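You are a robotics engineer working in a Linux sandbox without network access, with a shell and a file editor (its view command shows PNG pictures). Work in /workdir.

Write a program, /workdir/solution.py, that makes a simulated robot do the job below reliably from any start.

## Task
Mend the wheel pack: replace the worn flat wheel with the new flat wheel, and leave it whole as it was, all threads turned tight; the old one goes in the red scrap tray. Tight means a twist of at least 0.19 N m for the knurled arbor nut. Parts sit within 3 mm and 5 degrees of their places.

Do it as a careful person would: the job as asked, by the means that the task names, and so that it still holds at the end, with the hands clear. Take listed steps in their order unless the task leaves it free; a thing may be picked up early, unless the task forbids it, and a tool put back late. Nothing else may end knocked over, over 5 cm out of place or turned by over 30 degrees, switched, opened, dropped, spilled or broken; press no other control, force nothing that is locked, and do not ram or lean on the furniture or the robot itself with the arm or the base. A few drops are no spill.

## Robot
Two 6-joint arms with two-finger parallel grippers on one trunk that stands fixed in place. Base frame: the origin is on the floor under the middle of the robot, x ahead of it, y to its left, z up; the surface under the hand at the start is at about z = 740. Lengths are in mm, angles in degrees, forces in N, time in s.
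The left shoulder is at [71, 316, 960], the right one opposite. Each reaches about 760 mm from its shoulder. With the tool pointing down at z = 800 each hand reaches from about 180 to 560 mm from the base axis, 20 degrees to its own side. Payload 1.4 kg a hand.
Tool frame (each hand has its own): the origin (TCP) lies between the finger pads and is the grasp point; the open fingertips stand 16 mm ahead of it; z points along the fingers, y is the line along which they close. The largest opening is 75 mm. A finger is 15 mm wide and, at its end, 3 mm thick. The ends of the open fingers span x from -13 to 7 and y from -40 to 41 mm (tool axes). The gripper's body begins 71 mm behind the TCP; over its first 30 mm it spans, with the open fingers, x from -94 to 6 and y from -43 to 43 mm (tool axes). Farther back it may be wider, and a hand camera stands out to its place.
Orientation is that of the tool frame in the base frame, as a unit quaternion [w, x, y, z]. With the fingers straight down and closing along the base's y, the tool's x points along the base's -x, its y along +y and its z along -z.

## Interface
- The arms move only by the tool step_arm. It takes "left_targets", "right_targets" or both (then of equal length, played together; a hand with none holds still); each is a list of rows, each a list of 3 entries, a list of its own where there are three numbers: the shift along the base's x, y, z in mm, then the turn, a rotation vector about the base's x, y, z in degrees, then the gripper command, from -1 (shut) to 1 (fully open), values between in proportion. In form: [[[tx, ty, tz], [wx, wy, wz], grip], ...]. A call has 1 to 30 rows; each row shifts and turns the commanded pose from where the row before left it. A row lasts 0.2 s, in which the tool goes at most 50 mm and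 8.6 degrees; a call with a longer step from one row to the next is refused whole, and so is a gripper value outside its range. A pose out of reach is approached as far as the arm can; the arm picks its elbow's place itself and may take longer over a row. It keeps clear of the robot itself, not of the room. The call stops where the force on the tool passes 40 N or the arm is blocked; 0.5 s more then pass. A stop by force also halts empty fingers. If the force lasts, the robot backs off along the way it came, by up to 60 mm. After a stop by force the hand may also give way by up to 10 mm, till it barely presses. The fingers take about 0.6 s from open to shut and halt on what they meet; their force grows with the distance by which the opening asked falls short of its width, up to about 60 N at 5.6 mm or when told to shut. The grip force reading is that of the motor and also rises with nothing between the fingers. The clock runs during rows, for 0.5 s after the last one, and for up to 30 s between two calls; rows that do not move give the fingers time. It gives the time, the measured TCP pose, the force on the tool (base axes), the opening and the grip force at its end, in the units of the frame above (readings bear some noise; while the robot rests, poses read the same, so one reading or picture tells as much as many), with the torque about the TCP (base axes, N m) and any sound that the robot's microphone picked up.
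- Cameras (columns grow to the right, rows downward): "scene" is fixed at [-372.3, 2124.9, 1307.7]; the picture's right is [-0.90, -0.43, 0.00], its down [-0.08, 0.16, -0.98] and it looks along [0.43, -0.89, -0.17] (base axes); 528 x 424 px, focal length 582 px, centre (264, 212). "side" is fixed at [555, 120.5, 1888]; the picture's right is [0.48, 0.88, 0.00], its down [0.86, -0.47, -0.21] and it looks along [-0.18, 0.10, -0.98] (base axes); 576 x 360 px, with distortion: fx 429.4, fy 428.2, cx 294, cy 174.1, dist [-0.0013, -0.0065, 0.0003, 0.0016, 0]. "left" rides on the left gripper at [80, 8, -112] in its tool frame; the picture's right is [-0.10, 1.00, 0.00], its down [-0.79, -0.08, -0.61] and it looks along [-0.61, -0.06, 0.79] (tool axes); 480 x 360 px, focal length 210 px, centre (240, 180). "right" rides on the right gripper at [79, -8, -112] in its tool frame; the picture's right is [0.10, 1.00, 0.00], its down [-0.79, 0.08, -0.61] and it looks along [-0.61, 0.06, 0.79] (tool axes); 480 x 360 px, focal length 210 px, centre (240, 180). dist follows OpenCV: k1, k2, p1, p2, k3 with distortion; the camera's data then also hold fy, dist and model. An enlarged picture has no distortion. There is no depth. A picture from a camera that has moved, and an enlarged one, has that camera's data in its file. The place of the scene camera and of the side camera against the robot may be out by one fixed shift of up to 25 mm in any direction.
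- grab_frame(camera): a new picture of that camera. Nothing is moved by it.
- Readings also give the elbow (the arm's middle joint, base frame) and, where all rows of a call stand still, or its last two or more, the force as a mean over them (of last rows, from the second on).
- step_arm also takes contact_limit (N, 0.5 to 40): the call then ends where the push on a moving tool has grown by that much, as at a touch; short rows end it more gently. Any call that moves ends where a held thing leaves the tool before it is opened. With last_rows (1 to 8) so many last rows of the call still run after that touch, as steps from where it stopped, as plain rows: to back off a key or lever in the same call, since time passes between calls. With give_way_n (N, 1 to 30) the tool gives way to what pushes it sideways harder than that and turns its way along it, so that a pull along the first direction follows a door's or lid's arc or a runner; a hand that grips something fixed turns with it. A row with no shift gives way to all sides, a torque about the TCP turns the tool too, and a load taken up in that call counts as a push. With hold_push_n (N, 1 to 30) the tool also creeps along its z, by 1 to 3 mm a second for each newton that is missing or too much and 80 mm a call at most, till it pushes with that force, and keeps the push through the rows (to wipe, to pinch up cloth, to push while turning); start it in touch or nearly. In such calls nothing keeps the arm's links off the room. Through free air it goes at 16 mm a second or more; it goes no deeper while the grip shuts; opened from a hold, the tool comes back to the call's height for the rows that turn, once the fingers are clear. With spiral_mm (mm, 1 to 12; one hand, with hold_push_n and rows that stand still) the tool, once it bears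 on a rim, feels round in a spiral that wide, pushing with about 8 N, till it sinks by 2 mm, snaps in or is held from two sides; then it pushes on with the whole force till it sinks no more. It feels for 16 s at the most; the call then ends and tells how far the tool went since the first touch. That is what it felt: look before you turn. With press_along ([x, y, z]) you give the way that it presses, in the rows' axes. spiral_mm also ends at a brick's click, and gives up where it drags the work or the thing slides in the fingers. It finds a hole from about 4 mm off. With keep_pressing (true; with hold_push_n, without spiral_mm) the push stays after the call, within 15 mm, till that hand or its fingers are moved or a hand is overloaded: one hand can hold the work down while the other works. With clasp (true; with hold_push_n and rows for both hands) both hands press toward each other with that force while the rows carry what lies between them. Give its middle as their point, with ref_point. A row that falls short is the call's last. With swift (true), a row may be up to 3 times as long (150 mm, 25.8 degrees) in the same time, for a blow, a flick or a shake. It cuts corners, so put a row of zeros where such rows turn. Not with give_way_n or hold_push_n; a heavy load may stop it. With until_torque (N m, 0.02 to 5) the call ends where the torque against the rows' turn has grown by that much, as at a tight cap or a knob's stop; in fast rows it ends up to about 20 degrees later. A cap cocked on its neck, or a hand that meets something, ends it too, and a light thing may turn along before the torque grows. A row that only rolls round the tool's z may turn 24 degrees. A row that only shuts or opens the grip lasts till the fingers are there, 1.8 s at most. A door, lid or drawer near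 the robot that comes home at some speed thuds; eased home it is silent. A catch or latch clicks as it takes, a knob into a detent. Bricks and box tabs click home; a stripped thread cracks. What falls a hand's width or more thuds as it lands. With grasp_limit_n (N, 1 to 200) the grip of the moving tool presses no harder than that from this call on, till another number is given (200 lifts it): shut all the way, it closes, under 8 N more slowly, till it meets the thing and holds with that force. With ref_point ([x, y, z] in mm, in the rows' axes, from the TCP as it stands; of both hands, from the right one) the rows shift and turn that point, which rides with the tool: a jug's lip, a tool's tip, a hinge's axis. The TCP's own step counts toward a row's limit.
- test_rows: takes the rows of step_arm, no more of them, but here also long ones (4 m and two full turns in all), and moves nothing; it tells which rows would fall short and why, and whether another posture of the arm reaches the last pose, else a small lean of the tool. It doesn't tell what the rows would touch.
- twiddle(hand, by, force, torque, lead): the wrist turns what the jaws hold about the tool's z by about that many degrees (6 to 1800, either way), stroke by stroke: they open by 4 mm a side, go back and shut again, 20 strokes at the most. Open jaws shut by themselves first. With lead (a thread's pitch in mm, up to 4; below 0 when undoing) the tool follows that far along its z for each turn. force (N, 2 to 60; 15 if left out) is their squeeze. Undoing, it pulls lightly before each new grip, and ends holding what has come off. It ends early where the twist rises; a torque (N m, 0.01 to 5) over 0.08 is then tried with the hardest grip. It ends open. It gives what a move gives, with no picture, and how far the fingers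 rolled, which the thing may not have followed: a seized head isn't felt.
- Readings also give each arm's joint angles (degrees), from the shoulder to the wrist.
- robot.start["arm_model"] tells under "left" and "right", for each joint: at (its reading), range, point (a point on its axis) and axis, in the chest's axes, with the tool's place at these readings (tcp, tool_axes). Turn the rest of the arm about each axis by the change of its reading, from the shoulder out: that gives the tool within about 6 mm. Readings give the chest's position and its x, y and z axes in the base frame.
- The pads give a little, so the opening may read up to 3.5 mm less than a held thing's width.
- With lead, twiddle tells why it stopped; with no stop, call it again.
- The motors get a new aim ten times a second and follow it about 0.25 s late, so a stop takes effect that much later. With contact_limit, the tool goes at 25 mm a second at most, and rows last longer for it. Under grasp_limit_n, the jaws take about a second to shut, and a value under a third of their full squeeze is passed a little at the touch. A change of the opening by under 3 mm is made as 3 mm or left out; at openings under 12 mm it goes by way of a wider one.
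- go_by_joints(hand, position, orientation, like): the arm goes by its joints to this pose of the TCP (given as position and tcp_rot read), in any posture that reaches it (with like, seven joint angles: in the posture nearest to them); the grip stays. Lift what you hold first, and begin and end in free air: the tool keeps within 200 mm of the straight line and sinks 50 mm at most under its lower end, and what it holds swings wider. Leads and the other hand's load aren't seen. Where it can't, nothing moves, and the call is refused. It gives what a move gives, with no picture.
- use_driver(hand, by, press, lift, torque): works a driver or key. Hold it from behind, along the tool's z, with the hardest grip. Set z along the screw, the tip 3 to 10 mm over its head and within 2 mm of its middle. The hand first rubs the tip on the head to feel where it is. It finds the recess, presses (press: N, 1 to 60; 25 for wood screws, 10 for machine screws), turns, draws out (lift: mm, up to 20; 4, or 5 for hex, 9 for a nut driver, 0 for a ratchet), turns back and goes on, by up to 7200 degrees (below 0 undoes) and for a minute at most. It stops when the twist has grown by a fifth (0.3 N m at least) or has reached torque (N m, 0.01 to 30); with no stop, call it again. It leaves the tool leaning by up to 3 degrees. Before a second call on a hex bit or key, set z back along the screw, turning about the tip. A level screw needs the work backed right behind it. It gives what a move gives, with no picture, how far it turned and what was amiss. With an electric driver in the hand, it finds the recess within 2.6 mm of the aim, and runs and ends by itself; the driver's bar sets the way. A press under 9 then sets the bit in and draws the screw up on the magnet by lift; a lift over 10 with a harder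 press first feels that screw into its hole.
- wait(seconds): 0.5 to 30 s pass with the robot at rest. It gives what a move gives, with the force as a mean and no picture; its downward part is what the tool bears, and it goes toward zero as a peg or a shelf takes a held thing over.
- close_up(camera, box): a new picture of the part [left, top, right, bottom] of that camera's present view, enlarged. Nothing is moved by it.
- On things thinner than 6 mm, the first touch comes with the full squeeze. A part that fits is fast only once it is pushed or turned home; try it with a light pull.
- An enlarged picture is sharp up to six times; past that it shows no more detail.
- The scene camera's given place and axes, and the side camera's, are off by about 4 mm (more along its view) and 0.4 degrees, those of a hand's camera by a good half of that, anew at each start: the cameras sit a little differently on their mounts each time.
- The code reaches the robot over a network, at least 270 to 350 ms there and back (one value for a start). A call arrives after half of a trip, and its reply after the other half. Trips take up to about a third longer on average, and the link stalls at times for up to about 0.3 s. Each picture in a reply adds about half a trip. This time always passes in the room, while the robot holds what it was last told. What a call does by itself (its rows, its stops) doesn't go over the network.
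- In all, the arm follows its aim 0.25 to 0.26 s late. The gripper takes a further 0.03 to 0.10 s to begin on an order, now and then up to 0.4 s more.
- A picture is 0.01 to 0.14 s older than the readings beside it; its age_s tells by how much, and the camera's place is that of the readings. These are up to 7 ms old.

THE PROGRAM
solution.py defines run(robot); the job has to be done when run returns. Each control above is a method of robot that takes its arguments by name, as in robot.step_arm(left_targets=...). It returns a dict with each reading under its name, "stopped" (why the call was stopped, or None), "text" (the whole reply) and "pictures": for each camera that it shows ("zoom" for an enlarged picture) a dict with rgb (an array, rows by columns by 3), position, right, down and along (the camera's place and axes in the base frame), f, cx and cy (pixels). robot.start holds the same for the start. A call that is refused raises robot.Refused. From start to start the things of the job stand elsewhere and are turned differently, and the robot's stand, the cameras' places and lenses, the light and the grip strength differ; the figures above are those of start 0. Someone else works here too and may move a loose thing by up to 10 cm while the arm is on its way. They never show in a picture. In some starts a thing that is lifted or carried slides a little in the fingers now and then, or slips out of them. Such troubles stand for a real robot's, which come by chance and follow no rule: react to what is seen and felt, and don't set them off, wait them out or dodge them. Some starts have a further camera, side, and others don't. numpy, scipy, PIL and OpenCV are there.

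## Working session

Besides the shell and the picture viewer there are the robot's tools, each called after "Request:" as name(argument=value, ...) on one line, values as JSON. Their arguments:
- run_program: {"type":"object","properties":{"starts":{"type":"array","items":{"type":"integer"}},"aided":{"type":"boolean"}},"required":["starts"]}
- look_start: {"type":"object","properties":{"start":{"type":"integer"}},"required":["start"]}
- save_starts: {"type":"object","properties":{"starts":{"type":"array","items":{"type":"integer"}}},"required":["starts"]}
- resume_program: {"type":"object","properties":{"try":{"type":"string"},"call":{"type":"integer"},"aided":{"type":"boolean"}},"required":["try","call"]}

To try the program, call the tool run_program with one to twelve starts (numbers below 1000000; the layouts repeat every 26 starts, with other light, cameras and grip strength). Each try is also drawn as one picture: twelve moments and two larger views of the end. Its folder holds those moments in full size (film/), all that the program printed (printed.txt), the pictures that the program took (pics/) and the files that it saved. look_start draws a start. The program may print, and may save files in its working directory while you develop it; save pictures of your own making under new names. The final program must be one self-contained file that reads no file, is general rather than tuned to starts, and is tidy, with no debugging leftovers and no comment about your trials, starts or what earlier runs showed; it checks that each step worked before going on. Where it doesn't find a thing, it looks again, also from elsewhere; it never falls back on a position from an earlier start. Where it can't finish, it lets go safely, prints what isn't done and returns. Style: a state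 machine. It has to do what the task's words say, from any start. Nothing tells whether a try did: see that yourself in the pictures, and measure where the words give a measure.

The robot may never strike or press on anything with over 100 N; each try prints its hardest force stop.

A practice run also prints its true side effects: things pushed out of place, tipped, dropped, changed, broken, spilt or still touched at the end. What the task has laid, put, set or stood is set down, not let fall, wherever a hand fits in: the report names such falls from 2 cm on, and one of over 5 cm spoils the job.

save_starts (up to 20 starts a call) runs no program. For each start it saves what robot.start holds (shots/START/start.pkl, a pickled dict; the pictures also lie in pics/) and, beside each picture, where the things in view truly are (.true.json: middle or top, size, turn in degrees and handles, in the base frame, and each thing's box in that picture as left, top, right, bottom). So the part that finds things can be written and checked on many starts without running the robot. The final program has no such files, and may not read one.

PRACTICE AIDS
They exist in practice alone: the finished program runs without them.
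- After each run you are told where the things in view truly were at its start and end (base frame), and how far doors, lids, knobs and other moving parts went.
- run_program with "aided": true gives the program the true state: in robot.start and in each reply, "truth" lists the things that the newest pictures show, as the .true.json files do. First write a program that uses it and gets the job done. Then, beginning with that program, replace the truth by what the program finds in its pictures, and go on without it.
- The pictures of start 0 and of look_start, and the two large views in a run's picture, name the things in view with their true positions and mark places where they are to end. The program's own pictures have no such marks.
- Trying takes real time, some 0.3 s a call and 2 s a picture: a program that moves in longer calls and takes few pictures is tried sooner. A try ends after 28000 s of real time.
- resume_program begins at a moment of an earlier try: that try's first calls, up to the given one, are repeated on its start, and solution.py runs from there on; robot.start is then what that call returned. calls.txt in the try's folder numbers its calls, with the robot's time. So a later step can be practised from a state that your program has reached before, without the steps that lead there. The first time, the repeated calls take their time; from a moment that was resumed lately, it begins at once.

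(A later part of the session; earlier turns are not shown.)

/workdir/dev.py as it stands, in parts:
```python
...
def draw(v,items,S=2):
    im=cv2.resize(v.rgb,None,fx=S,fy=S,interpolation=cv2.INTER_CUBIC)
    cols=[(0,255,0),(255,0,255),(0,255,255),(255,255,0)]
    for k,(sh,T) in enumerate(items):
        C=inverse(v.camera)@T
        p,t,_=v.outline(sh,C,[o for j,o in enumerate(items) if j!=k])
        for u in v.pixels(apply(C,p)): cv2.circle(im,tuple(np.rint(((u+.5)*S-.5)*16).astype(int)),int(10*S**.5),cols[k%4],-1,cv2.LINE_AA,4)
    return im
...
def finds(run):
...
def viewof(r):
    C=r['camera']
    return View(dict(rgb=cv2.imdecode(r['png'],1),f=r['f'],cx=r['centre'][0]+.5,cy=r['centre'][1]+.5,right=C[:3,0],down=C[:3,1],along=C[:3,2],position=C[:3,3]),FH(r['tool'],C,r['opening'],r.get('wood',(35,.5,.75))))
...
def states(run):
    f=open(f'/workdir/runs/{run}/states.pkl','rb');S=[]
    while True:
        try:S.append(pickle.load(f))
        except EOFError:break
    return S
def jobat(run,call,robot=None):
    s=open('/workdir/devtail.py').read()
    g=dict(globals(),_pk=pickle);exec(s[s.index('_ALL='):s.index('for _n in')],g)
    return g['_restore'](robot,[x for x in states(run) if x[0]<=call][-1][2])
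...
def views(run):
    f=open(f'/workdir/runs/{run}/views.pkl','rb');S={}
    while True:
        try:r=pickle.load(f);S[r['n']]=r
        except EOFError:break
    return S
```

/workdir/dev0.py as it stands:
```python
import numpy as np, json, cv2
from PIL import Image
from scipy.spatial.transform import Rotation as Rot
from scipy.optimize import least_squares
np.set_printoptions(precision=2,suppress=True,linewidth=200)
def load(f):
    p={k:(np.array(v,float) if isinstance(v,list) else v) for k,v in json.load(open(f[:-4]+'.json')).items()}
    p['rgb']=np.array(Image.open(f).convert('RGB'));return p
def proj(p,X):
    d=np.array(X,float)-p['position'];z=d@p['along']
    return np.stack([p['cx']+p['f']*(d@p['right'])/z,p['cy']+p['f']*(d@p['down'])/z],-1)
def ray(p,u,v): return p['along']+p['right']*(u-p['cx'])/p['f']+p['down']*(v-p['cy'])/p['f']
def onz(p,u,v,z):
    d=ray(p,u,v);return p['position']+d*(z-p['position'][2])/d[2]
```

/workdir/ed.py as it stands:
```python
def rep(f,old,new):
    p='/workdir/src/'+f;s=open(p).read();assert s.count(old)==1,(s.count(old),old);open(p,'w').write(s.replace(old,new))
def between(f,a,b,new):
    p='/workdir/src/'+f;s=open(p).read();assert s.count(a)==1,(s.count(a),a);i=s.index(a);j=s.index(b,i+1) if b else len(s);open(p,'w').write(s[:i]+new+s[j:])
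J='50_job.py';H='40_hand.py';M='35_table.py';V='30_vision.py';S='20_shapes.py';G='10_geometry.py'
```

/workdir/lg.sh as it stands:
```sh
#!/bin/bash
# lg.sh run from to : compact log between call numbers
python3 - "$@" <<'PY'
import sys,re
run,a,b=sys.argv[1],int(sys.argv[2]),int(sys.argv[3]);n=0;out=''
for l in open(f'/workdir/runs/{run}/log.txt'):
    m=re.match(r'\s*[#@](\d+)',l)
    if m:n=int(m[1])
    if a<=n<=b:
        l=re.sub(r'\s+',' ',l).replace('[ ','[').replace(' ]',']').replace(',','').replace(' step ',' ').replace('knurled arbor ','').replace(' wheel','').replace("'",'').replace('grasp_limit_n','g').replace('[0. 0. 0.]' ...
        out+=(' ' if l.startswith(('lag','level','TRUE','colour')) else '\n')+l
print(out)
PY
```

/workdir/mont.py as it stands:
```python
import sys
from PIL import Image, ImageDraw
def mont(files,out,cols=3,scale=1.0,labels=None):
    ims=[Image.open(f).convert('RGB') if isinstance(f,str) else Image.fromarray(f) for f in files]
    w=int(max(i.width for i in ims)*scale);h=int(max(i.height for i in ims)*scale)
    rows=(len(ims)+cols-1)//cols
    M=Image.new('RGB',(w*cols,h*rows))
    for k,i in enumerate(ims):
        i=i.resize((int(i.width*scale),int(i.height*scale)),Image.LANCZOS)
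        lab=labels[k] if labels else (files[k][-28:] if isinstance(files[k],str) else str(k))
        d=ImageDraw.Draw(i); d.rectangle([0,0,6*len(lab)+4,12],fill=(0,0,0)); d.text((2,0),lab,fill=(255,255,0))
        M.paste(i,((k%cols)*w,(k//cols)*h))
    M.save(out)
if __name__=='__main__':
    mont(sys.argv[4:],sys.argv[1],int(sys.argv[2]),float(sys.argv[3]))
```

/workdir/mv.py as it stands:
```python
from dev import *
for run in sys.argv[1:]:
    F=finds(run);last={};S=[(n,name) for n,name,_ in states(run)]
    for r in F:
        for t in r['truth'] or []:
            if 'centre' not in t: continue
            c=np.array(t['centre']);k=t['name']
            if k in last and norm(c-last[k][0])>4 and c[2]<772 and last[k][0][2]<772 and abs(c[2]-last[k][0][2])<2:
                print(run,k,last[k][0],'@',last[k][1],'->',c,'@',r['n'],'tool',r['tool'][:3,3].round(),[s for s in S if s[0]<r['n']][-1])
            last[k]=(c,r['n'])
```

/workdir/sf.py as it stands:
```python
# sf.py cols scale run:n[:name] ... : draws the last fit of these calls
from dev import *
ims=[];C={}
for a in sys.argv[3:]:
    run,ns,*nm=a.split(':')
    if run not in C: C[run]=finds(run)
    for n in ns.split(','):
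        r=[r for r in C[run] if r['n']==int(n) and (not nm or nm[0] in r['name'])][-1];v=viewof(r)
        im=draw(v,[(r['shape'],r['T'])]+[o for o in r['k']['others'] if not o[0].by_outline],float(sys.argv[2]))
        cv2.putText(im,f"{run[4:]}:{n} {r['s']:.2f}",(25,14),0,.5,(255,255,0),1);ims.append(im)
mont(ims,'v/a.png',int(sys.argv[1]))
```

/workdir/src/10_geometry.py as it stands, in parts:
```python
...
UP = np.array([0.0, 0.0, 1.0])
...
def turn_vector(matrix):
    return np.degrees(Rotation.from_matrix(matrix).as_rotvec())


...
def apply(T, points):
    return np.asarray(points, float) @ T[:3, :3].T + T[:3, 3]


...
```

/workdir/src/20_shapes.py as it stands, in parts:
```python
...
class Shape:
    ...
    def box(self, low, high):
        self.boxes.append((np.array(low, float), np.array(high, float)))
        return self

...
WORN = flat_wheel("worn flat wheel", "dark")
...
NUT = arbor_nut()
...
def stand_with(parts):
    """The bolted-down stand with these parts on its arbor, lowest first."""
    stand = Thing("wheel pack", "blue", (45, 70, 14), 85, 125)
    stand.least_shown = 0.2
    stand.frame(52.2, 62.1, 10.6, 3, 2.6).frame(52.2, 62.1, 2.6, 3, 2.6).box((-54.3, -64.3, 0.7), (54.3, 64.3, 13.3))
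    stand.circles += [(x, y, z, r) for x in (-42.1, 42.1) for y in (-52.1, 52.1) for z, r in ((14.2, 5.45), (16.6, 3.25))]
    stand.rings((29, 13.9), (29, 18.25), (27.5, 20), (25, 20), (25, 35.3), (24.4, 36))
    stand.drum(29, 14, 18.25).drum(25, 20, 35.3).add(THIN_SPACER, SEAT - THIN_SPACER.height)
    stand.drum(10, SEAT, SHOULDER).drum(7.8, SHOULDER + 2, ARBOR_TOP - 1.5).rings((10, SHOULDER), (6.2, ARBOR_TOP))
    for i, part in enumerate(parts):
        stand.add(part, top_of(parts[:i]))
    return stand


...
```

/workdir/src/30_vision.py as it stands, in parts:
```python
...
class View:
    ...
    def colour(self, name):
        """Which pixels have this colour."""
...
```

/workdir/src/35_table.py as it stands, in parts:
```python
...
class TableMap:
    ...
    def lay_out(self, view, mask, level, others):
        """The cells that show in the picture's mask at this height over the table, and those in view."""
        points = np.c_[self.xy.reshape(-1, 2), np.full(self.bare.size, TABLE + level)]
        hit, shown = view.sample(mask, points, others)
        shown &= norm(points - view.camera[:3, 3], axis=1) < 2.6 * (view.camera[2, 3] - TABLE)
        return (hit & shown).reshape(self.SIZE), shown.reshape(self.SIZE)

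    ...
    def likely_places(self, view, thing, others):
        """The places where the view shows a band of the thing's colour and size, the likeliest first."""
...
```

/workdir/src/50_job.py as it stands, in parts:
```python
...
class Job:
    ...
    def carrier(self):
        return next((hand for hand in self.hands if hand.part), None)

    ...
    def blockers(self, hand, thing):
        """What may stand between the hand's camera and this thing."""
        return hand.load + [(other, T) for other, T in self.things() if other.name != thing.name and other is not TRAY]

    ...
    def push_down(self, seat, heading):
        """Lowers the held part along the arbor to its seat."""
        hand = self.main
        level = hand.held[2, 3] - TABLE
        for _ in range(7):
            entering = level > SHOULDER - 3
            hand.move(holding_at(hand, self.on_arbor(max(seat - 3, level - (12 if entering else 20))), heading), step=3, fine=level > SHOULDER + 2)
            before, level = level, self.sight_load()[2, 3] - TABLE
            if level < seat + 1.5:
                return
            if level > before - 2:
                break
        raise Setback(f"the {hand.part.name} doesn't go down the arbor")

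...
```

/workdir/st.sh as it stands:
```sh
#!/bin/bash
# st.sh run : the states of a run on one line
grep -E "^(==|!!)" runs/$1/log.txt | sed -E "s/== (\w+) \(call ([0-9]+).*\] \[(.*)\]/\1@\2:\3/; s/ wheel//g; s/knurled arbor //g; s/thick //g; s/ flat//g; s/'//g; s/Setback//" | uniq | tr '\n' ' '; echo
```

Request:
run_program(starts=[9,10,14,2,5,11,12,13,16,17], aided=true)

```text
start 9: the program ran to its end; ended at 889 s after 561 calls; force stops 0; side effects: none; picture: runs/016_start9/film.png
truly, at the start (base frame, mm): new flat wheel middle [497.0, 171.0, 750.0], turned -168.0 degrees; bevel wheel middle [553.0, 315.0, 814.0], turned -90.0 degrees; dish wheel middle [553.0, 315.0, 841.0], turned -90.0 degrees; knurled arbor nut middle [553.0, 315.0, 857.0], turned -90.0 degrees; worn flat wheel middle [553.0, 315.0, 794.0], turned -90.0 degrees; red scrap tray top [513.0, -255.0, 744.0], turned -90.0 degrees; desk code reader middle [503.0, 55.0, 769.0], turned -80.0 degrees; red scrap tray middle [513.0, -255.0, 751.0], turned -90.0 degrees
truly, at the end (base frame, mm): new flat wheel middle [553.0, 315.0, 794.0], turned -170.0 degrees; bevel wheel middle [553.0, 314.0, 814.0], turned -129.0 degrees; thick spacer middle [553.0, 315.0, 828.0], turned 120.0 degrees; dish wheel middle [553.0, 315.0, 841.0], turned 93.0 degrees; knurled arbor nut middle [553.0, 315.0, 857.0], turned -59.0 degrees; worn flat wheel middle [517.0, -259.0, 754.0], turned -168.0 degrees; red scrap tray top [513.0, -255.0, 744.0], turned -90.0 degrees; red scrap tray middle [513.0, -255.0, 751.0], turned -90.0 degrees; desk code reader middle [503.0, 55.0, 769.0], turned -80.0 degrees
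Setback in screw_on: the left hand didn't get there: out of reach.
Done: the pack is mended, its nut read 0.63 N m, and the worn wheel is in the tray.

start 10: the program ran to its end; ended at 792 s after 498 calls; force stops 0; side effects: none; picture: runs/016_start10/film.png
truly, at the start (base frame, mm): new flat wheel middle [492.0, 276.0, 750.0], turned 81.0 degrees; bevel wheel middle [453.0, 415.0, 814.0], turned -90.0 degrees; thick spacer middle [453.0, 415.0, 828.0], turned -90.0 degrees; dish wheel middle [453.0, 415.0, 841.0], turned -90.0 degrees; knurled arbor nut middle [453.0, 415.0, 857.0], turned -90.0 degrees; worn flat wheel middle [453.0, 415.0, 794.0], turned -90.0 degrees; red scrap tray top [413.0, -155.0, 744.0], turned -90.0 degrees; red scrap tray middle [413.0, -155.0, 751.0], turned -90.0 degrees
truly, at the end (base frame, mm): new flat wheel middle [453.0, 415.0, 794.0], turned 102.0 degrees; bevel wheel middle [453.0, 415.0, 814.0], turned -87.0 degrees; thick spacer middle [453.0, 415.0, 828.0], turned -87.0 degrees; dish wheel middle [453.0, 414.0, 841.0], turned -86.0 degrees; knurled arbor nut middle [453.0, 415.0, 857.0], turned -56.0 degrees; worn flat wheel middle [416.0, -156.0, 754.0], turned -167.0 degrees; red scrap tray top [413.0, -155.0, 744.0], turned -90.0 degrees; desk code reader middle [403.0, 155.0, 769.0], turned -80.0 degrees; red scrap tray middle [413.0, -155.0, 751.0], turned -90.0 degrees
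Done: the pack is mended, its nut read 0.81 N m, and the worn wheel is in the tray.

start 14: the program ran to its end; ended at 812 s after 494 calls; force stops 0; side effects: none; picture: runs/016_start14/film.png
truly, at the start (base frame, mm): new flat wheel middle [463.0, 140.0, 750.0], turned -7.0 degrees; bevel wheel middle [553.0, 265.0, 814.0], turned -90.0 degrees; thick spacer middle [553.0, 265.0, 828.0], turned -90.0 degrees; dish wheel middle [553.0, 265.0, 841.0], turned -90.0 degrees; knurled arbor nut middle [553.0, 265.0, 857.0], turned -90.0 degrees; worn flat wheel middle [553.0, 265.0, 794.0], turned -90.0 degrees; red scrap tray top [513.0, -305.0, 744.0], turned -90.0 degrees; desk code reader middle [503.0, 5.0, 769.0], turned -80.0 degrees; red scrap tray middle [513.0, -305.0, 751.0], turned -90.0 degrees
truly, at the end (base frame, mm): new flat wheel middle [553.0, 265.0, 794.0], turned 11.0 degrees; bevel wheel middle [553.0, 265.0, 814.0], turned -90.0 degrees; thick spacer middle [553.0, 265.0, 828.0], turned -90.0 degrees; dish wheel middle [553.0, 265.0, 841.0], turned -90.0 degrees; knurled arbor nut middle [553.0, 265.0, 857.0], turned -73.0 degrees; worn flat wheel middle [514.0, -308.0, 754.0], turned -168.0 degrees; red scrap tray top [513.0, -305.0, 744.0], turned -90.0 degrees; red scrap tray middle [513.0, -305.0, 751.0], turned -90.0 degrees
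Done: the pack is mended, its nut read 0.60 N m, and the worn wheel is in the tray.

start 2: the program ran to its end; ended at 2392 s after 1964 calls; force stops 0; side effects: none; picture: runs/016_start2/film.png
truly, at the start (base frame, mm): new flat wheel middle [480.0, -88.0, 750.0], turned -147.0 degrees; bevel wheel middle [553.0, 315.0, 814.0], turned -90.0 degrees; thick spacer middle [553.0, 315.0, 828.0], turned -90.0 degrees; dish wheel middle [553.0, 315.0, 841.0], turned -90.0 degrees; knurled arbor nut middle [553.0, 315.0, 857.0], turned -90.0 degrees; worn flat wheel middle [553.0, 315.0, 794.0], turned -90.0 degrees; red scrap tray top [513.0, -255.0, 744.0], turned -90.0 degrees; red scrap tray middle [513.0, -255.0, 751.0], turned -90.0 degrees; desk code reader middle [503.0, 55.0, 769.0], turned -80.0 degrees
truly, at the end (base frame, mm): new flat wheel middle [553.0, 315.0, 794.0], turned -104.0 degrees; bevel wheel middle [553.0, 315.0, 814.0], turned -89.0 degrees; thick spacer middle [553.0, 315.0, 828.0], turned -91.0 degrees; dish wheel middle [553.0, 315.0, 841.0], turned -91.0 degrees; knurled arbor nut middle [553.0, 315.0, 866.0], turned -147.0 degrees; worn flat wheel middle [517.0, -257.0, 754.0], turned -168.0 degrees; red scrap tray top [513.0, -255.0, 744.0], turned -90.0 degrees; red scrap tray middle [513.0, -255.0, 751.0], turned -90.0 degrees; desk code reader middle [503.0, 55.0, 769.0], turned -80.0 degrees
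 slip_on: the new flat wheel doesn't go down the arbor.
Setback in slip_on: the new flat wheel doesn't go down the arbor.
Setback in slip_on: the new flat wheel doesn't go down the arbor.
Setback in slip_on: the new flat wheel doesn't go down the arbor.
Setback in slip_on: the new flat wheel doesn't go down the arbor.
Setback in slip_on: the new flat wheel doesn't go down the arbor.
Setback in slip_on: the new flat wheel doesn't go down the arbor.
Setback in slip_on: the new flat wheel doesn't go down the arbor.
Setback in slip_on: the new flat wheel doesn't go down the arbor.
Setback in slip_on: the new flat wheel doesn't go down the arbor.
Setback in slip_on: the new flat wheel doesn't go down the arbor.
Setback in slip_on: the new flat wheel doesn't go down the arbor.
Setback in slip_on: the new flat wheel doesn't go down the arbor.
Setback in slip_on: the new flat wheel doesn't go down the arbor.
Setback in slip_on: the new flat wheel doesn't go down the arbor.
Setback in slip_on: the new flat wheel doesn't go down the arbor.
Setback in slip_on: the new flat wheel doesn't go down the arbor.
Setback in slip_on: the new flat wheel doesn't go down the arbor.
Setback in slip_on: the new flat wheel doesn't go down the arbor.
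Setback in slip_on: the new flat wheel doesn't go down the arbor.
Setback in slip_on: the new flat wheel doesn't go down the arbor.
Setback in slip_on: the new flat wheel doesn't go down the arbor.
Setback in slip_on: the new flat wheel doesn't go down the arbor.
Setback in slip_on: the new flat wheel doesn't go down the arbor.
Setback in slip_on: the new flat wheel doesn't go down the arbor.
Setback in slip_on: the new flat wheel doesn't go down the arbor.
Setback in slip_on: the new flat wheel doesn't go down the arbor.
Setback in slip_on: the new flat wheel doesn't go down the arbor.
Setback in slip_on: the new flat wheel doesn't go down the arbor.
Setback in slip_on: the new flat wheel doesn't go down the arbor.
Setback in slip_on: the new flat wheel doesn't go down the arbor.
Setback in slip_on: the new flat wheel doesn't go down the arbor.
Setback in slip_on: the new flat wheel doesn't go down the arbor.
Setback in slip_on: the new flat wheel doesn't go down the arbor.
Setback in slip_on: the new flat wheel doesn't go down the arbor.
Setback in slip_on: the new flat wheel doesn't go down the arbor.
Setback in slip_on: the new flat wheel doesn't go down the arbor.
Not done: the nut hasn't been tightened; the last check is missing.

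start 5: the program ran to its end; ended at 821 s after 497 calls; force stops 0; side effects: none; picture: runs/016_start5/film.png
truly, at the start (base frame, mm): new flat wheel middle [451.0, -73.0, 750.0], turned 24.0 degrees; bevel wheel middle [553.0, 315.0, 814.0], turned -90.0 degrees; thick spacer middle [553.0, 315.0, 828.0], turned -90.0 degrees; dish wheel middle [553.0, 315.0, 841.0], turned -90.0 degrees; knurled arbor nut middle [553.0, 315.0, 857.0], turned -90.0 degrees; worn flat wheel middle [553.0, 315.0, 794.0], turned -90.0 degrees; red scrap tray top [513.0, -255.0, 744.0], turned -90.0 degrees; desk code reader middle [503.0, 55.0, 769.0], turned -80.0 degrees; red scrap tray middle [513.0, -255.0, 751.0], turned -90.0 degrees
truly, at the end (base frame, mm): new flat wheel middle [553.0, 315.0, 794.0], turned 70.0 degrees; bevel wheel middle [553.0, 314.0, 814.0], turned -96.0 degrees; thick spacer middle [553.0, 315.0, 828.0], turned -90.0 degrees; dish wheel middle [553.0, 315.0, 841.0], turned -90.0 degrees; knurled arbor nut middle [553.0, 315.0, 857.0], turned -66.0 degrees; worn flat wheel middle [515.0, -256.0, 754.0], turned -168.0 degrees; red scrap tray top [513.0, -255.0, 744.0], turned -90.0 degrees; red scrap tray middle [513.0, -255.0, 751.0], turned -90.0 degrees; desk code reader middle [503.0, 55.0, 769.0], turned -80.0 degrees
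Done: the pack is mended, its nut read 0.65 N m, and the worn wheel is in the tray.

start 11: the program ran to its end; ended at 838 s after 522 calls; force stops 0; side effects: none; picture: runs/016_start11/film.png
truly, at the start (base frame, mm): new flat wheel middle [626.0, 68.0, 750.0], turned -171.0 degrees; bevel wheel middle [553.0, 265.0, 814.0], turned -90.0 degrees; dish wheel middle [553.0, 265.0, 841.0], turned -90.0 degrees; knurled arbor nut middle [553.0, 265.0, 857.0], turned -90.0 degrees; worn flat wheel middle [553.0, 265.0, 794.0], turned -90.0 degrees; red scrap tray top [513.0, -305.0, 744.0], turned -90.0 degrees; desk code reader middle [503.0, 5.0, 769.0], turned -80.0 degrees; red scrap tray middle [513.0, -305.0, 751.0], turned -90.0 degrees
truly, at the end (base frame, mm): new flat wheel middle [553.0, 265.0, 794.0], turned -152.0 degrees; bevel wheel middle [553.0, 265.0, 814.0], turned -91.0 degrees; thick spacer middle [553.0, 265.0, 828.0], turned -90.0 degrees; dish wheel middle [553.0, 265.0, 841.0], turned -90.0 degrees; knurled arbor nut middle [553.0, 265.0, 857.0], turned -73.0 degrees; worn flat wheel middle [509.0, -310.0, 754.0], turned -177.0 degrees; red scrap tray top [513.0, -305.0, 744.0], turned -90.0 degrees; red scrap tray middle [513.0, -305.0, 751.0], turned -90.0 degrees
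Done: the pack is mended, its nut read 0.73 N m, and the worn wheel is in the tray.

start 12: the program ran to its end; ended at 820 s after 495 calls; force stops 0; side effects: none; picture: runs/016_start12/film.png
truly, at the start (base frame, mm): new flat wheel middle [367.0, 15.0, 750.0], turned 15.0 degrees; bevel wheel middle [453.0, 415.0, 814.0], turned -90.0 degrees; thick spacer middle [453.0, 415.0, 828.0], turned -90.0 degrees; dish wheel middle [453.0, 415.0, 841.0], turned -90.0 degrees; knurled arbor nut middle [453.0, 415.0, 857.0], turned -90.0 degrees; worn flat wheel middle [453.0, 415.0, 794.0], turned -90.0 degrees; red scrap tray top [413.0, -155.0, 744.0], turned -90.0 degrees; red scrap tray middle [413.0, -155.0, 751.0], turned -90.0 degrees
truly, at the end (base frame, mm): new flat wheel middle [453.0, 415.0, 794.0], turned 73.0 degrees; bevel wheel middle [453.0, 415.0, 814.0], turned -89.0 degrees; thick spacer middle [453.0, 415.0, 828.0], turned -89.0 degrees; dish wheel middle [453.0, 415.0, 841.0], turned -89.0 degrees; knurled arbor nut middle [453.0, 415.0, 857.0], turned -2.0 degrees; worn flat wheel middle [417.0, -159.0, 754.0], turned -149.0 degrees; red scrap tray top [413.0, -155.0, 744.0], turned -90.0 degrees; desk code reader middle [403.0, 155.0, 769.0], turned -80.0 degrees; red scrap tray middle [413.0, -155.0, 751.0], turned -90.0 degrees
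Done: the pack is mended, its nut read 0.86 N m, and the worn wheel is in the tray.

start 13: the program ran to its end; ended at 954 s after 554 calls; force stops 0; side effects: none; picture: runs/016_start13/film.png
truly, at the start (base frame, mm): new flat wheel middle [440.0, -134.0, 750.0], turned -81.0 degrees; bevel wheel middle [553.0, 265.0, 814.0], turned -90.0 degrees; thick spacer middle [553.0, 265.0, 828.0], turned -90.0 degrees; dish wheel middle [553.0, 265.0, 841.0], turned -90.0 degrees; knurled arbor nut middle [553.0, 265.0, 857.0], turned -90.0 degrees; worn flat wheel middle [553.0, 265.0, 794.0], turned -90.0 degrees; red scrap tray top [513.0, -305.0, 744.0], turned -90.0 degrees; desk code reader middle [503.0, 5.0, 769.0], turned -80.0 degrees; red scrap tray middle [513.0, -305.0, 751.0], turned -90.0 degrees
truly, at the end (base frame, mm): thin spacer middle [553.0, 265.0, 780.0], turned -90.0 degrees; new flat wheel middle [553.0, 265.0, 794.0], turned -46.0 degrees; bevel wheel middle [553.0, 265.0, 814.0], turned -86.0 degrees; thick spacer middle [553.0, 265.0, 828.0], turned -89.0 degrees; dish wheel middle [553.0, 265.0, 841.0], turned -90.0 degrees; knurled arbor nut middle [553.0, 265.0, 857.0], turned -111.0 degrees; worn flat wheel middle [514.0, -295.0, 754.0], turned -162.0 degrees; red scrap tray top [513.0, -305.0, 744.0], turned -90.0 degrees; red scrap tray middle [513.0, -305.0, 751.0], turned -90.0 degrees
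Setback in pick_up: the new flat wheel slipped out of the left hand.
Setback in pick_up: the new flat wheel isn't where it was.
Setback in pick_up: the new flat wheel slipped out of the left hand.
Done: the pack is mended, its nut read 0.78 N m, and the worn wheel is in the tray.

start 16: the program ran to its end; ended at 904 s after 550 calls; force stops 0; side effects: none; picture: runs/016_start16/film.png
truly, at the start (base frame, mm): new flat wheel middle [433.0, -87.0, 750.0], turned -19.0 degrees; bevel wheel middle [553.0, 315.0, 814.0], turned -90.0 degrees; thick spacer middle [553.0, 315.0, 828.0], turned -90.0 degrees; dish wheel middle [553.0, 315.0, 841.0], turned -90.0 degrees; knurled arbor nut middle [553.0, 315.0, 857.0], turned -90.0 degrees; worn flat wheel middle [553.0, 315.0, 794.0], turned -90.0 degrees; red scrap tray top [513.0, -255.0, 744.0], turned -90.0 degrees; desk code reader middle [503.0, 55.0, 769.0], turned -80.0 degrees; red scrap tray middle [513.0, -255.0, 751.0], turned -90.0 degrees
truly, at the end (base frame, mm): new flat wheel middle [553.0, 315.0, 794.0], turned 28.0 degrees; bevel wheel middle [553.0, 315.0, 814.0], turned -91.0 degrees; thick spacer middle [553.0, 315.0, 828.0], turned -91.0 degrees; dish wheel middle [553.0, 315.0, 841.0], turned -91.0 degrees; knurled arbor nut middle [553.0, 315.0, 857.0], turned 52.0 degrees; worn flat wheel middle [517.0, -257.0, 754.0], turned -162.0 degrees; red scrap tray top [513.0, -255.0, 744.0], turned -90.0 degrees; red scrap tray middle [513.0, -255.0, 751.0], turned -90.0 degrees; desk code reader middle [503.0, 55.0, 769.0], turned -80.0 degrees
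Setback in scrap: the worn flat wheel slipped out of the right hand.
Setback in pick_up: the new flat wheel isn't where it was.
Done: the pack is mended, its nut read 0.61 N m, and the worn wheel is in the tray.

start 17: the program ran to its end; ended at 938 s after 574 calls; force stops 0; side effects: none; picture: runs/016_start17/film.png
truly, at the start (base frame, mm): new flat wheel middle [441.0, -25.0, 750.0], turned 113.0 degrees; bevel wheel middle [553.0, 365.0, 814.0], turned -90.0 degrees; thick spacer middle [553.0, 365.0, 828.0], turned -90.0 degrees; dish wheel middle [553.0, 365.0, 841.0], turned -90.0 degrees; knurled arbor nut middle [553.0, 365.0, 857.0], turned -90.0 degrees; worn flat wheel middle [553.0, 365.0, 794.0], turned -90.0 degrees; red scrap tray top [513.0, -205.0, 744.0], turned -90.0 degrees; red scrap tray middle [513.0, -205.0, 751.0], turned -90.0 degrees; desk code reader middle [503.0, 105.0, 769.0], turned -80.0 degrees
truly, at the end (base frame, mm): new flat wheel middle [553.0, 365.0, 794.0], turned 165.0 degrees; bevel wheel middle [553.0, 365.0, 814.0], turned -91.0 degrees; thick spacer middle [553.0, 365.0, 828.0], turned -91.0 degrees; dish wheel middle [553.0, 365.0, 841.0], turned -94.0 degrees; knurled arbor nut middle [553.0, 365.0, 857.0], turned 150.0 degrees; worn flat wheel middle [524.0, -206.0, 754.0], turned -163.0 degrees; red scrap tray top [513.0, -205.0, 744.0], turned -90.0 degrees; red scrap tray middle [513.0, -205.0, 751.0], turned -90.0 degrees; desk code reader middle [503.0, 105.0, 769.0], turned -80.0 degrees
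Setback in set_down: the knurled arbor nut slipped out of the left hand.
Setback in pull_off: the pack doesn't look as it should.
Setback in pull_off: the pack doesn't look as it should.
Setback in pull_off: the pack doesn't look as it should.
Setback in pick_up: the worn flat wheel isn't where it was.
Setback in pick_up: the knurled arbor nut is out of reach.
Done: the pack is mended, its nut read 0.69 N m, and the worn wheel is in the tray.
```

```bash
cd /workdir; ./st.sh 016_start2 | cut -c1-420; n=$(grep -m1 "== slip_on" runs/016_start2/log.txt | sed -E 's/.*call ([0-9]+).*/\1/'); ./lg.sh 016_start2 $n $((n+24)) | sed -E 's/ at \[[^]]*\]//; s/ w [0-9.]+ [0-9.]+//' | cut -c1-210; python3 mv.py 016_start{9,10,14,5,11,12,13,16,17}
```

```text
survey@0: unscrew@33: set_down@111:nut pull_off@122: set_down@133:dish pull_off@144: set_down@155:spacer pull_off@166: set_down@177:bevel pull_off@187: set_down@198:worn pick_up@208: scrap@220:worn pick_up@234: slip_on@248:new !!  slip_on ("the new doesnt go down the arbor") recover@272:new slip_on@273:new !!  slip_on ("the new doesnt go down the arbor") recover@306:new set_down@307:new pick_up@317: slip_on@328:new !

@248 find new flat span 5 s=0.79 d [-0.29 0.13 0.38] rot [0.24 0.41 0.] TRUE new flat [479.0 -88.0 785.0] -147.0 1 [774.0 796.0]
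== slip_on (call 248 cpu 26) [] [new flat]
#249 t428 l n23 [74.5 404.4 101.5] [0.4 0.6 44.4] -> [546.8 316.5 905.6] F [8.9 0.8 -1.2] T [0.05 0.06 -0.01] lag [-3.6 1.3 -2.4] [0.1 0.5 0.11]
@250 find new flat span 5 s=0.81 d [0.01 0.01 -0.03] rot [0.04 0.09 -0.] TRUE new flat [548.0 317.0 888.0] -103.0 1 [876.0 900.0]
@251 find pack span 20 s=0.78 d [1.35 0.71 -2.88] rot [0.4 -0.45 -0.11]
#252 t431 l n3 [4. -1.6 -14.2] [0.4 -0.6 -0.1] -> [551.0 314.0 892.0] F [10.2 1.3 -0.2] T [-0.03 0.09 -0.02] lag [-3.4 0.4 -1.8] [-0.12 0.75 -0.11]
@253 find new flat span 5 s=0.81 d [0. 0. -0.] rot [0.01 -0. -0.] TRUE new flat [552.0 315.0 873.0] -103.0 1 [861.0 884.0]
@254 find pack span 6 s=0.78 d [-0.01 -1.05 0.22] rot [0.07 0.01 -0.08]
#255 t434 l n5 [0.1 0.3 -12.] [0.1 0. -0.1] -> [551.1 314.3 880.8] F [-2.1 0.6 -1.3] T [-0.03 0.08 -0.02] lag [-3.4 0.4 -1.] [0.01 0.75 0.04]
@256 find new flat span 5 s=0.81 d [-0.01 -0. -0.01] rot [0. 0.01 0.] TRUE new flat [553.0 315.0 863.0] -103.0 1 [852.0 875.0]
@257 find pack span 6 s=0.76 d [-0.19 0.56 -0.38] rot [0.04 -0. 0.09]
#258 t437 l n5 [-0.6 0.2 -12.] [0. 0. 0.1] -> [550.5 314.0 868.1] F [8.2 0.5 -1.3] T [-0.01 0.08 -0.01] lag [-3.4 -0.1 -1.7] [-0.01 0.64 0.05]
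@259 find new flat span 5 s=0.80 d [-0. 0. -0.] rot [-0. -0.02 0.] TRUE new flat [553.0 315.0 850.0] -103.0 1 [839.0 862.0]
@260 find pack span 6 s=0.80 d [0.11 -0.09 0.24] rot [0.05 0.1 0.01]
#261 t440 l n8 [-3.3 -0.2 -21.7] [0.1 0.2 0.] -> [550.2 314.3 847.6] F [0.9 0.1 -1.3] T [-0.04 0.05 0.0] lag [-0.4 0.4 -0.5] [-0.1 -0.03 0.05]
@262 find new flat span 5 s=0.76 d [-0.03 0.01 0.03] rot [0.02 -0.01 0.] TRUE new flat [553.0 315.0 830.0] -103.0 0 [820.0 841.0]
@263 find pack span 6 s=0.76 d [-0.36 0.38 -0.49] rot [-0.04 0.14 -0.02]
#264 t444 l n7 [0. 0.4 -20.3] [-0.1 0.1 0.] -> [550.2 313.9 828.1] F [1.4 1.1 0.2] T [-0.05 0.06 -0.01] lag [-0.4 -0.4 0.3] [-0. -0.13 0.05]
@265 find new flat span 5 s=0.70 d [-0.05 0.01 0.02] rot [0.02 0.05 0.] TRUE new flat [553.0 315.0 811.0] -103.0 0 [800.0 822.0]
@266 find pack span 6 s=0.74 d [-0.37 -0.05 -1.03] rot [0.26 1.52 0.17]
#267 t447 l n7 [2. -0.4 -19.5] [0.2 1.5 0.2] -> [551.4 313.1 811.1] F [-7.3 0.5 4.0] T [-0.04 -0.18 0.01] lag [-1.2 -0.8 2.8] [0.14 0.24 -0.32]
@268 find new flat span 5 s=0.69 d [0.05 -0.01 -0.01] rot [-0.02 -0.18 -0.] TRUE new flat [553.0 315.0 795.0] -103.0 2 [783.0 807.0]
@269 find pack span 6 s=0.73 d [-1.06 -0.79 -1.39] rot [0.05 0.92 -0.02]
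#270 t449 l n1 [0.1 -0.9 -1.9] [0.1 1.1 -0.1] -> [551.1 313.3 810.7] F [-8.1 -0.2 6.0] T [-0.06 -0.15 0.02] lag [-1.6 0.3 4.3] [0.03 -0.16 -0.22]
@271 find new flat span 5 s=0.69 d [0.26 -0.03 0.] rot [-0.13 -0.94 -0.] TRUE new flat [553.0 315.0 795.0] -103.0 1 [783.0 807.0]
@272 find pack span 6 s=0.73 d [-0.23 0.43 -0.46] rot [0.04 0.02 -0.01]
!! slip_on Setback("the new flat doesnt go down the arbor")
== recover (call 272 cpu 29) [] [new flat]
016_start5 bevel wheel [435. 541. 749.] @ 273 -> [518. 584. 749.] @ 275 tool [436. 550. 787.] (271, 'pick_up')
016_start11 worn flat wheel [407.  -6. 750.] @ 208 -> [399.  49. 750.] @ 210 tool [402.   1. 790.] (205, 'pick_up')
016_start13 new flat wheel [ 440. -134.  750.] @ 236 -> [ 437. -131.  750.] @ 244 tool [ 344. -179.  935.] (241, 'trace')
016_start13 new flat wheel [ 437. -131.  750.] @ 249 -> [422. -73. 751.] @ 251 tool [ 435. -132.  832.] (249, 'pick_up')
016_start13 new flat wheel [422. -73. 751.] @ 251 -> [412. -36. 750.] @ 253 tool [ 435. -132.  831.] (249, 'pick_up')
```

```bash
cd /workdir && rm v/a.png; python3 sf.py 2 1.6 016_start2:263,269
```

```text
(no output)
```

View /workdir/v/a.png

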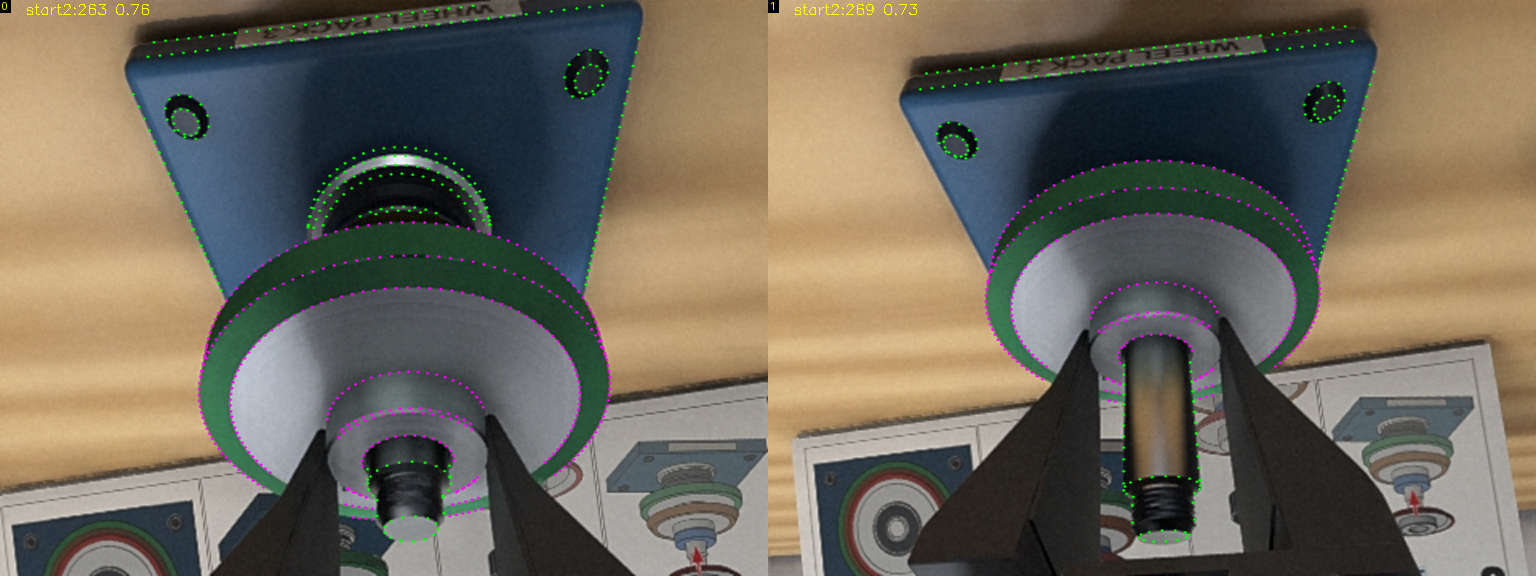

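```bash
cd /workdir && python3 - <<'E'
from ed import *
rep(S,".box((-54.3, -64.3, 0.7), (54.3, 64.3, 13.3))",".box((-54, -64, 0.8), (54, 64, 12.4))")
rep(J,'''            if level < seat + 1.5:
                return
            if level > before - 2:
                break
''','''            blocked = level > before - 2
            if level < seat + (4.0 if blocked else 1.5):
                return
            if blocked:
                break
''')
E
./st.sh 016_start17 | cut -c1-900; ./st.sh 016_start9 | rev | cut -c1-220 | rev; n=$(grep -m1 "== set_down" runs/016_start17/log.txt | sed -E 's/.*call ([0-9]+).*/\1/'); ./lg.sh 016_start17 $n $((n+12)) | sed -E 's/ w [0-9.]+ [0-9.]+//' | cut -c1-230
```

```text
survey@0: unscrew@33: set_down@111:nut !!  set_down (the nut slipped out of the left hand) recover@112:nut trace@114: pull_off@120: !!  pull_off ("the pack doesnt look as it should") recover@123: pull_off@123: !!  pull_off ("the pack doesnt look as it should") recover@126: pull_off@127: !!  pull_off ("the pack doesnt look as it should") recover@130: survey@131: pull_off@148: set_down@159:dish pull_off@170: set_down@181:spacer pull_off@192: set_down@203:bevel pull_off@213: set_down@224:worn pick_up@235: !!  pick_up ("the worn isnt where it was") recover@248: trace@248: pick_up@251: pick_up@254: scrap@265:worn pick_up@279: pick_up@282: slip_on@293:new pick_up@321: slip_on@332:bevel pick_up@360: slip_on@371:spacer pick_up@390: slip_on@401:dish pick_up@423: !!  pick_up (the nut is out of reach) recover@423: survey@424: pick_up@446: slip_on@461:nut start_thread@476:nut screw_on@481: tighten@5

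@111 find pack span 8 s=0.81 at [548.57 365.51 741.69] d [-5.19 2.92 1.69] rot [0.42 0.52 0.16]
== set_down (call 111 cpu 16) [worn flat bevel thick spacer dish] [nut]
#112 t240 l n12 [-132.3 63.1 -93.6] [-0.3 -0.4 11.7] -> [489.7 395.1 902.0] F [-2.2 0.0 -2.3] T [-0.01 -0.02 -0.03] stopped in row 5 (left hand): the held thing left the tool; the commanded pose is now the measured one [heard: thu
!! set_down Setback(the nut slipped out of the left hand)
== recover (call 112 cpu 16) [worn flat bevel thick spacer dish] [nut]
#113 t241 l n1 0 0 -> [489.7 395.0 901.9] F [-1.8 -0.2 -2.1] T [0.0 0.0 0.01] lag [0. -0.1 -0.1] 0
#114 t242 l n2 0 0 -> [489.5 395.3 901.7] F [-1.4 0.1 -0.6] T [0.0 0.03 0.03] lag [-0.2 0.2 -0.3] [-0.01 0.11 0.]
== trace (call 114 cpu 16) [worn flat bevel thick spacer dish] []
#115 t244 l n5 [61.4 -27.1 9.2] [1. -2.9 -5.4] -> [551.2 367.5 909.4] F [5.6 1.5 0.5] T [-0.03 -0.01 0.02] lag [0.1 -0.5 -1.8] [-0.31 0.05 0.19]
@116 find pack span 8 s=0.84 at [552.93 361.55 740.05] d [-0.84 -1.04 0.05] rot [0.18 0.08 -0.08]
#117 t248 l n9 [-159.2 5.4 31.5] [-0.1 0. 4.5] -> [391.4 374.3 940.0] F [5.5 -0.2 1.7] T [0.01 0.1 0.06] lag [-0.5 0.9 -2.7] [-0.24 0.04 0.13]
@118 find nut span 40 s=0.39 at [473.67 362.43 879.22] d [-16.6 -27.12 3.1] rot [-0.78 4.85 -0.01]
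@118 find nut span 8 s=0.45 at [472.15 363.14 880.88] d [-1.52 0.71 1.66] rot [4.63 2.3 -0.48]
@120 find nut span 35 s=0.74 at [782. 325.53 757.29] d [-30. 5.53 17.29] rot [2.83 4.69 0.01]
@120 find nut span 8 s=0.75 at [781.03 325.57 757.8] d [-0.97 0.03 0.51] rot [-0.55 0.33 0.06] colour dark 9 12
== pull_off (call 120 cpu 17) [worn flat bevel thick spacer dish] []
#121 t252 l n9 [158.6 -6.9 10.6] [2.3 5.3 -4.3] -> [554.4 367.9 954.4] F [-10.9 -0.8 -3.8] T [-0.04 -0.04 -0.02] lag [3.9 1.4 1.1] [-0.21 -0.8 0.1]
@122 find pack span 8 s=0.29 at [556.34 349.41 720.65] d [2.58 -13.18 -19.35] rot [-3.87 1.09 1.86]
@123 find pack span 40 s=0.34 at [546.81 348.08 712.74] d [-6.95 -14.51 -27.26] rot [-4.06 2.93 2.07]
!! pull_off Setback("the pack doesnt look as it should")
== recover (call 123 cpu 17) [worn flat bevel thick spacer dish] []
== pull_off (call 123 cpu 17) [worn flat bevel thick spacer dish] []bash: rev: command not found
bash: rev: command not found
```

```bash
cd /workdir && rm v/a.png; cat > t.py <<'E'
from dev import *
run='016_start17';F=finds(run);V=views(run)
r=[r for r in F if r['n']==120][-1]
print([(t['centre'],t['tilt']) for t in V[119]['truth'] if 'nut' in t['name']])
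v=viewof(V[119]);J=jobat(run,114);print(J.table.likely_places(v,NUT,J.blockers(J.main,NUT))[:8])
print([n for n in V if 230<n<260])
mont([v.rgb,draw(viewof(r),[(r['shape'],r['T'])],1),viewof(V[[n for n in V if n>235][0]]).rgb],'v/a.png',3)
E
python3 t.py;  ./lg.sh 016_start17 235 255 | grep -v "span 8" | sed -E 's/ F \[.*//; s/ rot \[[^]]*\]//' | cut -c1-150; python3 mv.py 016_start17
```

```text
[([509.0, 454.0, 748.0], 0)]
[array([812., 320.]), array([504., 448.]), array([740., 428.]), array([496., 368.]), array([672., 136.]), array([692., 204.]), array([656.,  68.]), array([876., 420.])]
[239]

@235 find worn flat span 12 s=0.84 at [405.19 165.58 738.76] d [0.93 -1.29 2.52]
== pick_up (call 235 cpu 33) [] []
#236 t414 l n15 [-103.7 150. 225.1] [-3.7 -6.4 8.4] -> [301.5 330.3 1025.9]
#237 t420 r n25 [104.6 485.4 -185.2] [-0.5 0.8 42.1] -> [409.3 170.2 834.1]
@238 find worn flat span 30 s=0.10 at [394.8 200.62 759.17] d [-10.39 33.16 19.17]
@240 find worn flat span 35 s=0.21 at [710.65 150.62 731.79] d [-33.35 -5.38 -8.21]
@241 find worn flat span 35 s=0.17 at [683.35 91.31 727.24] d [-20.65 19.31 -12.76]
@242 find worn flat span 35 s=0.05 at [273.32 155.86 740.44] d [-2.68 15.86 0.44]
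@243 find worn flat span 35 s=0.18 at [539.68 145.79 719.6] d [19.68 -22.21 -20.4]
@244 find worn flat span 35 s=0.16 at [465.32 133.35 766.61] d [21.32 5.35 26.61]
@245 find worn flat span 35 s=0.20 at [681.96 140.66 747.51] d [21.96 -15.34 7.51]
!! pick_up Setback("the worn flat isnt where it was")
== recover (call 248 cpu 41) [] []
== trace (call 248 cpu 41) [] []
#249 t438 r n25 [-103.2 -484.7 188.9] [1.8 -0.7 -41.6] -> [303.7 -318.5 1018.9]
#250 t441 l n9 [11.9 -116.7 -85.] [2.3 5.8 -8.9] -> [311.1 211.9 941.2]
@251 find worn flat span 40 s=0.81 at [403.49 165.26 738.81] d [-1.7 -2.2 -1.19]
== pick_up (call 251 cpu 41) [] []
#252 t444 l n8 [-11.9 116.7 84.2] [-2.1 -5.6 8.9] -> [300.1 329.1 1025.8]
#253 t450 r n24 [102.1 482.1 -188.9] [-1.7 1. 41.5] -> [406.0 164.7 832.4]
@254 find worn flat span 30 s=0.71 at [393.36 203.91 753.86] d [-10.74 39.07 13.86]
== pick_up (call 254 cpu 42) [] []
#255 t454 r n4 [-10.6 32.6 11.] [9. -3.3 3.] -> [395.5 195.6 841.6]
```

View /workdir/v/a.png

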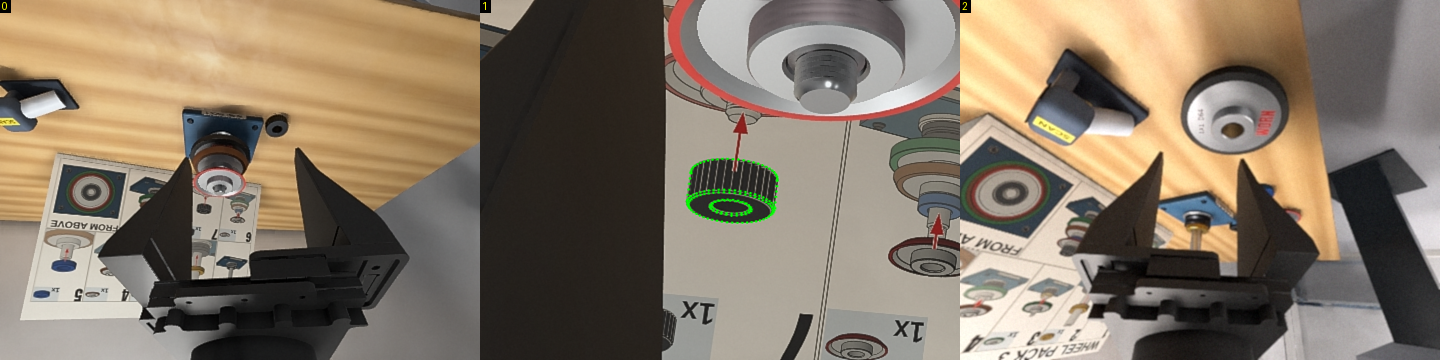

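```bash
cd /workdir && rm v/a.png; cat > t.py <<'E'
from dev import *
import re
run='016_start17';V=views(run)
v=viewof(V[239]);J=jobat(run,235);h=J.hands[1];print('trim',h.shift,turn_vector(h.twist),v.wood)
print([(t['centre']) for t in V[239]['truth'] if 'worn' in t['name']],J.places.pop(WORN)[:3,3])
hit,shown=J.table.lay_out(v,v.colour('dark'),10,J.blockers(h,WORN))
im=v.rgb.copy();im[v.colour('dark')]=(255,0,255)
m=np.dstack([hit*255,shown*100,shown*100]).astype(np.uint8)[::-1,::-1][20:,30:270]
mont([im,cv2.resize(m,None,fx=2,fy=2)],'v/a.png',2)
print(J.table.likely_places(v,WORN,J.blockers(h,WORN)))
# error of the untrimmed readings at picks
for s in (9,10,14,5,11,12,13,16,17):
    run=f'016_start{s}';out=[]
    S=states(run);F=finds(run)
    for (n,name,_),(n0,name0,_) in zip(S[1:],S):
        if name0=='pick_up' and name in('scrap','slip_on','set_down'):
            J=jobat(run,n);h=J.carrier()
            if h is None: continue
            r=[r for r in F if r['n']==n][-1];t=[t for t in r['truth'] if t['name']==h.part.name and 'centre' in t][0]
            err=np.array(t['centre'])-apply(h.held,UP*h.part.height/2)+h.shift
            out.append(f"{h.side[0]}{err.round().astype(int)}{turn_vector(h.twist).round().astype(int)}".replace('[ ','[').replace('  ',' '))
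    print(s,*out[:4])
E
python3 t.py
```

```text
trim [-3.15 -1.5  -0.06] [ 1.34  2.35 -0.06] [np.float32(31.87499), np.float32(0.4517766), np.float32(0.8509804)]
[[403.0, 181.0, 750.0]] [405.19 167.45 740.  ]
[array([744., 156.]), array([704.,  72.]), array([276., 140.]), array([520., 168.]), array([444., 128.]), array([660., 156.]), array([520.,  68.])]
9 r[-1 3 -2][0 -2 0] l[-2 -3 0][-4 -3 0] l[-2 6 1][-3 -5 0] l[2 0 2][-4 -4 0]
10 r[-3 1 -2][2 -1 -2] l[-2 1 -5][-1 2 0] l[-1 -1 -4][-1 2 0] l[5 -9 -6][-3 1 0]
14 r[4 -2 -5][-2 -1 2] l[-1 5 -6][0 2 0] l[0 -1 -5][-1 2 0] l[0 -1 -6][-1 2 0]
5 r[ 4 -16 -11][-4 2 2] l[4 5 -7][2 -1 0] l[-3 -1 -5][0 1 0] l[-1 -1 -4][1 1 0]
11 r[ 1 -11 -8][-1 3 1] l[-2  7 -14][1 4 0] l[ 0 -6 -10][-3 3 0] l[-1 1 -5][-1 3 0]
12 r[1 -8 -8][-3 1 2] l[-1 -1 -3][-1 -1 0] l[0 0 0][-1 -2 0] l[1 3 -2][-1 -2 0]
13 r[0 -5 -8][-1 0 -2] l[1 5 -6][1 0 0] l[0 1 -2][0 0 0] l[0 -1 -3][-1 1 0]
16 r[ 6 -18 -18][-4 2 2] r[ 2 -14 -9][-4 2 2] l[ 6 16 -12][3 4 0] l[-3 -4 -9][-3 4 0]
17 r[ 7 -18 -14][-3 2 0] l[ 1 12 -11][2 3 0] l[ 3 -10 -8][-4 2 0] l[0 -3 -6][-2 3 0]
```

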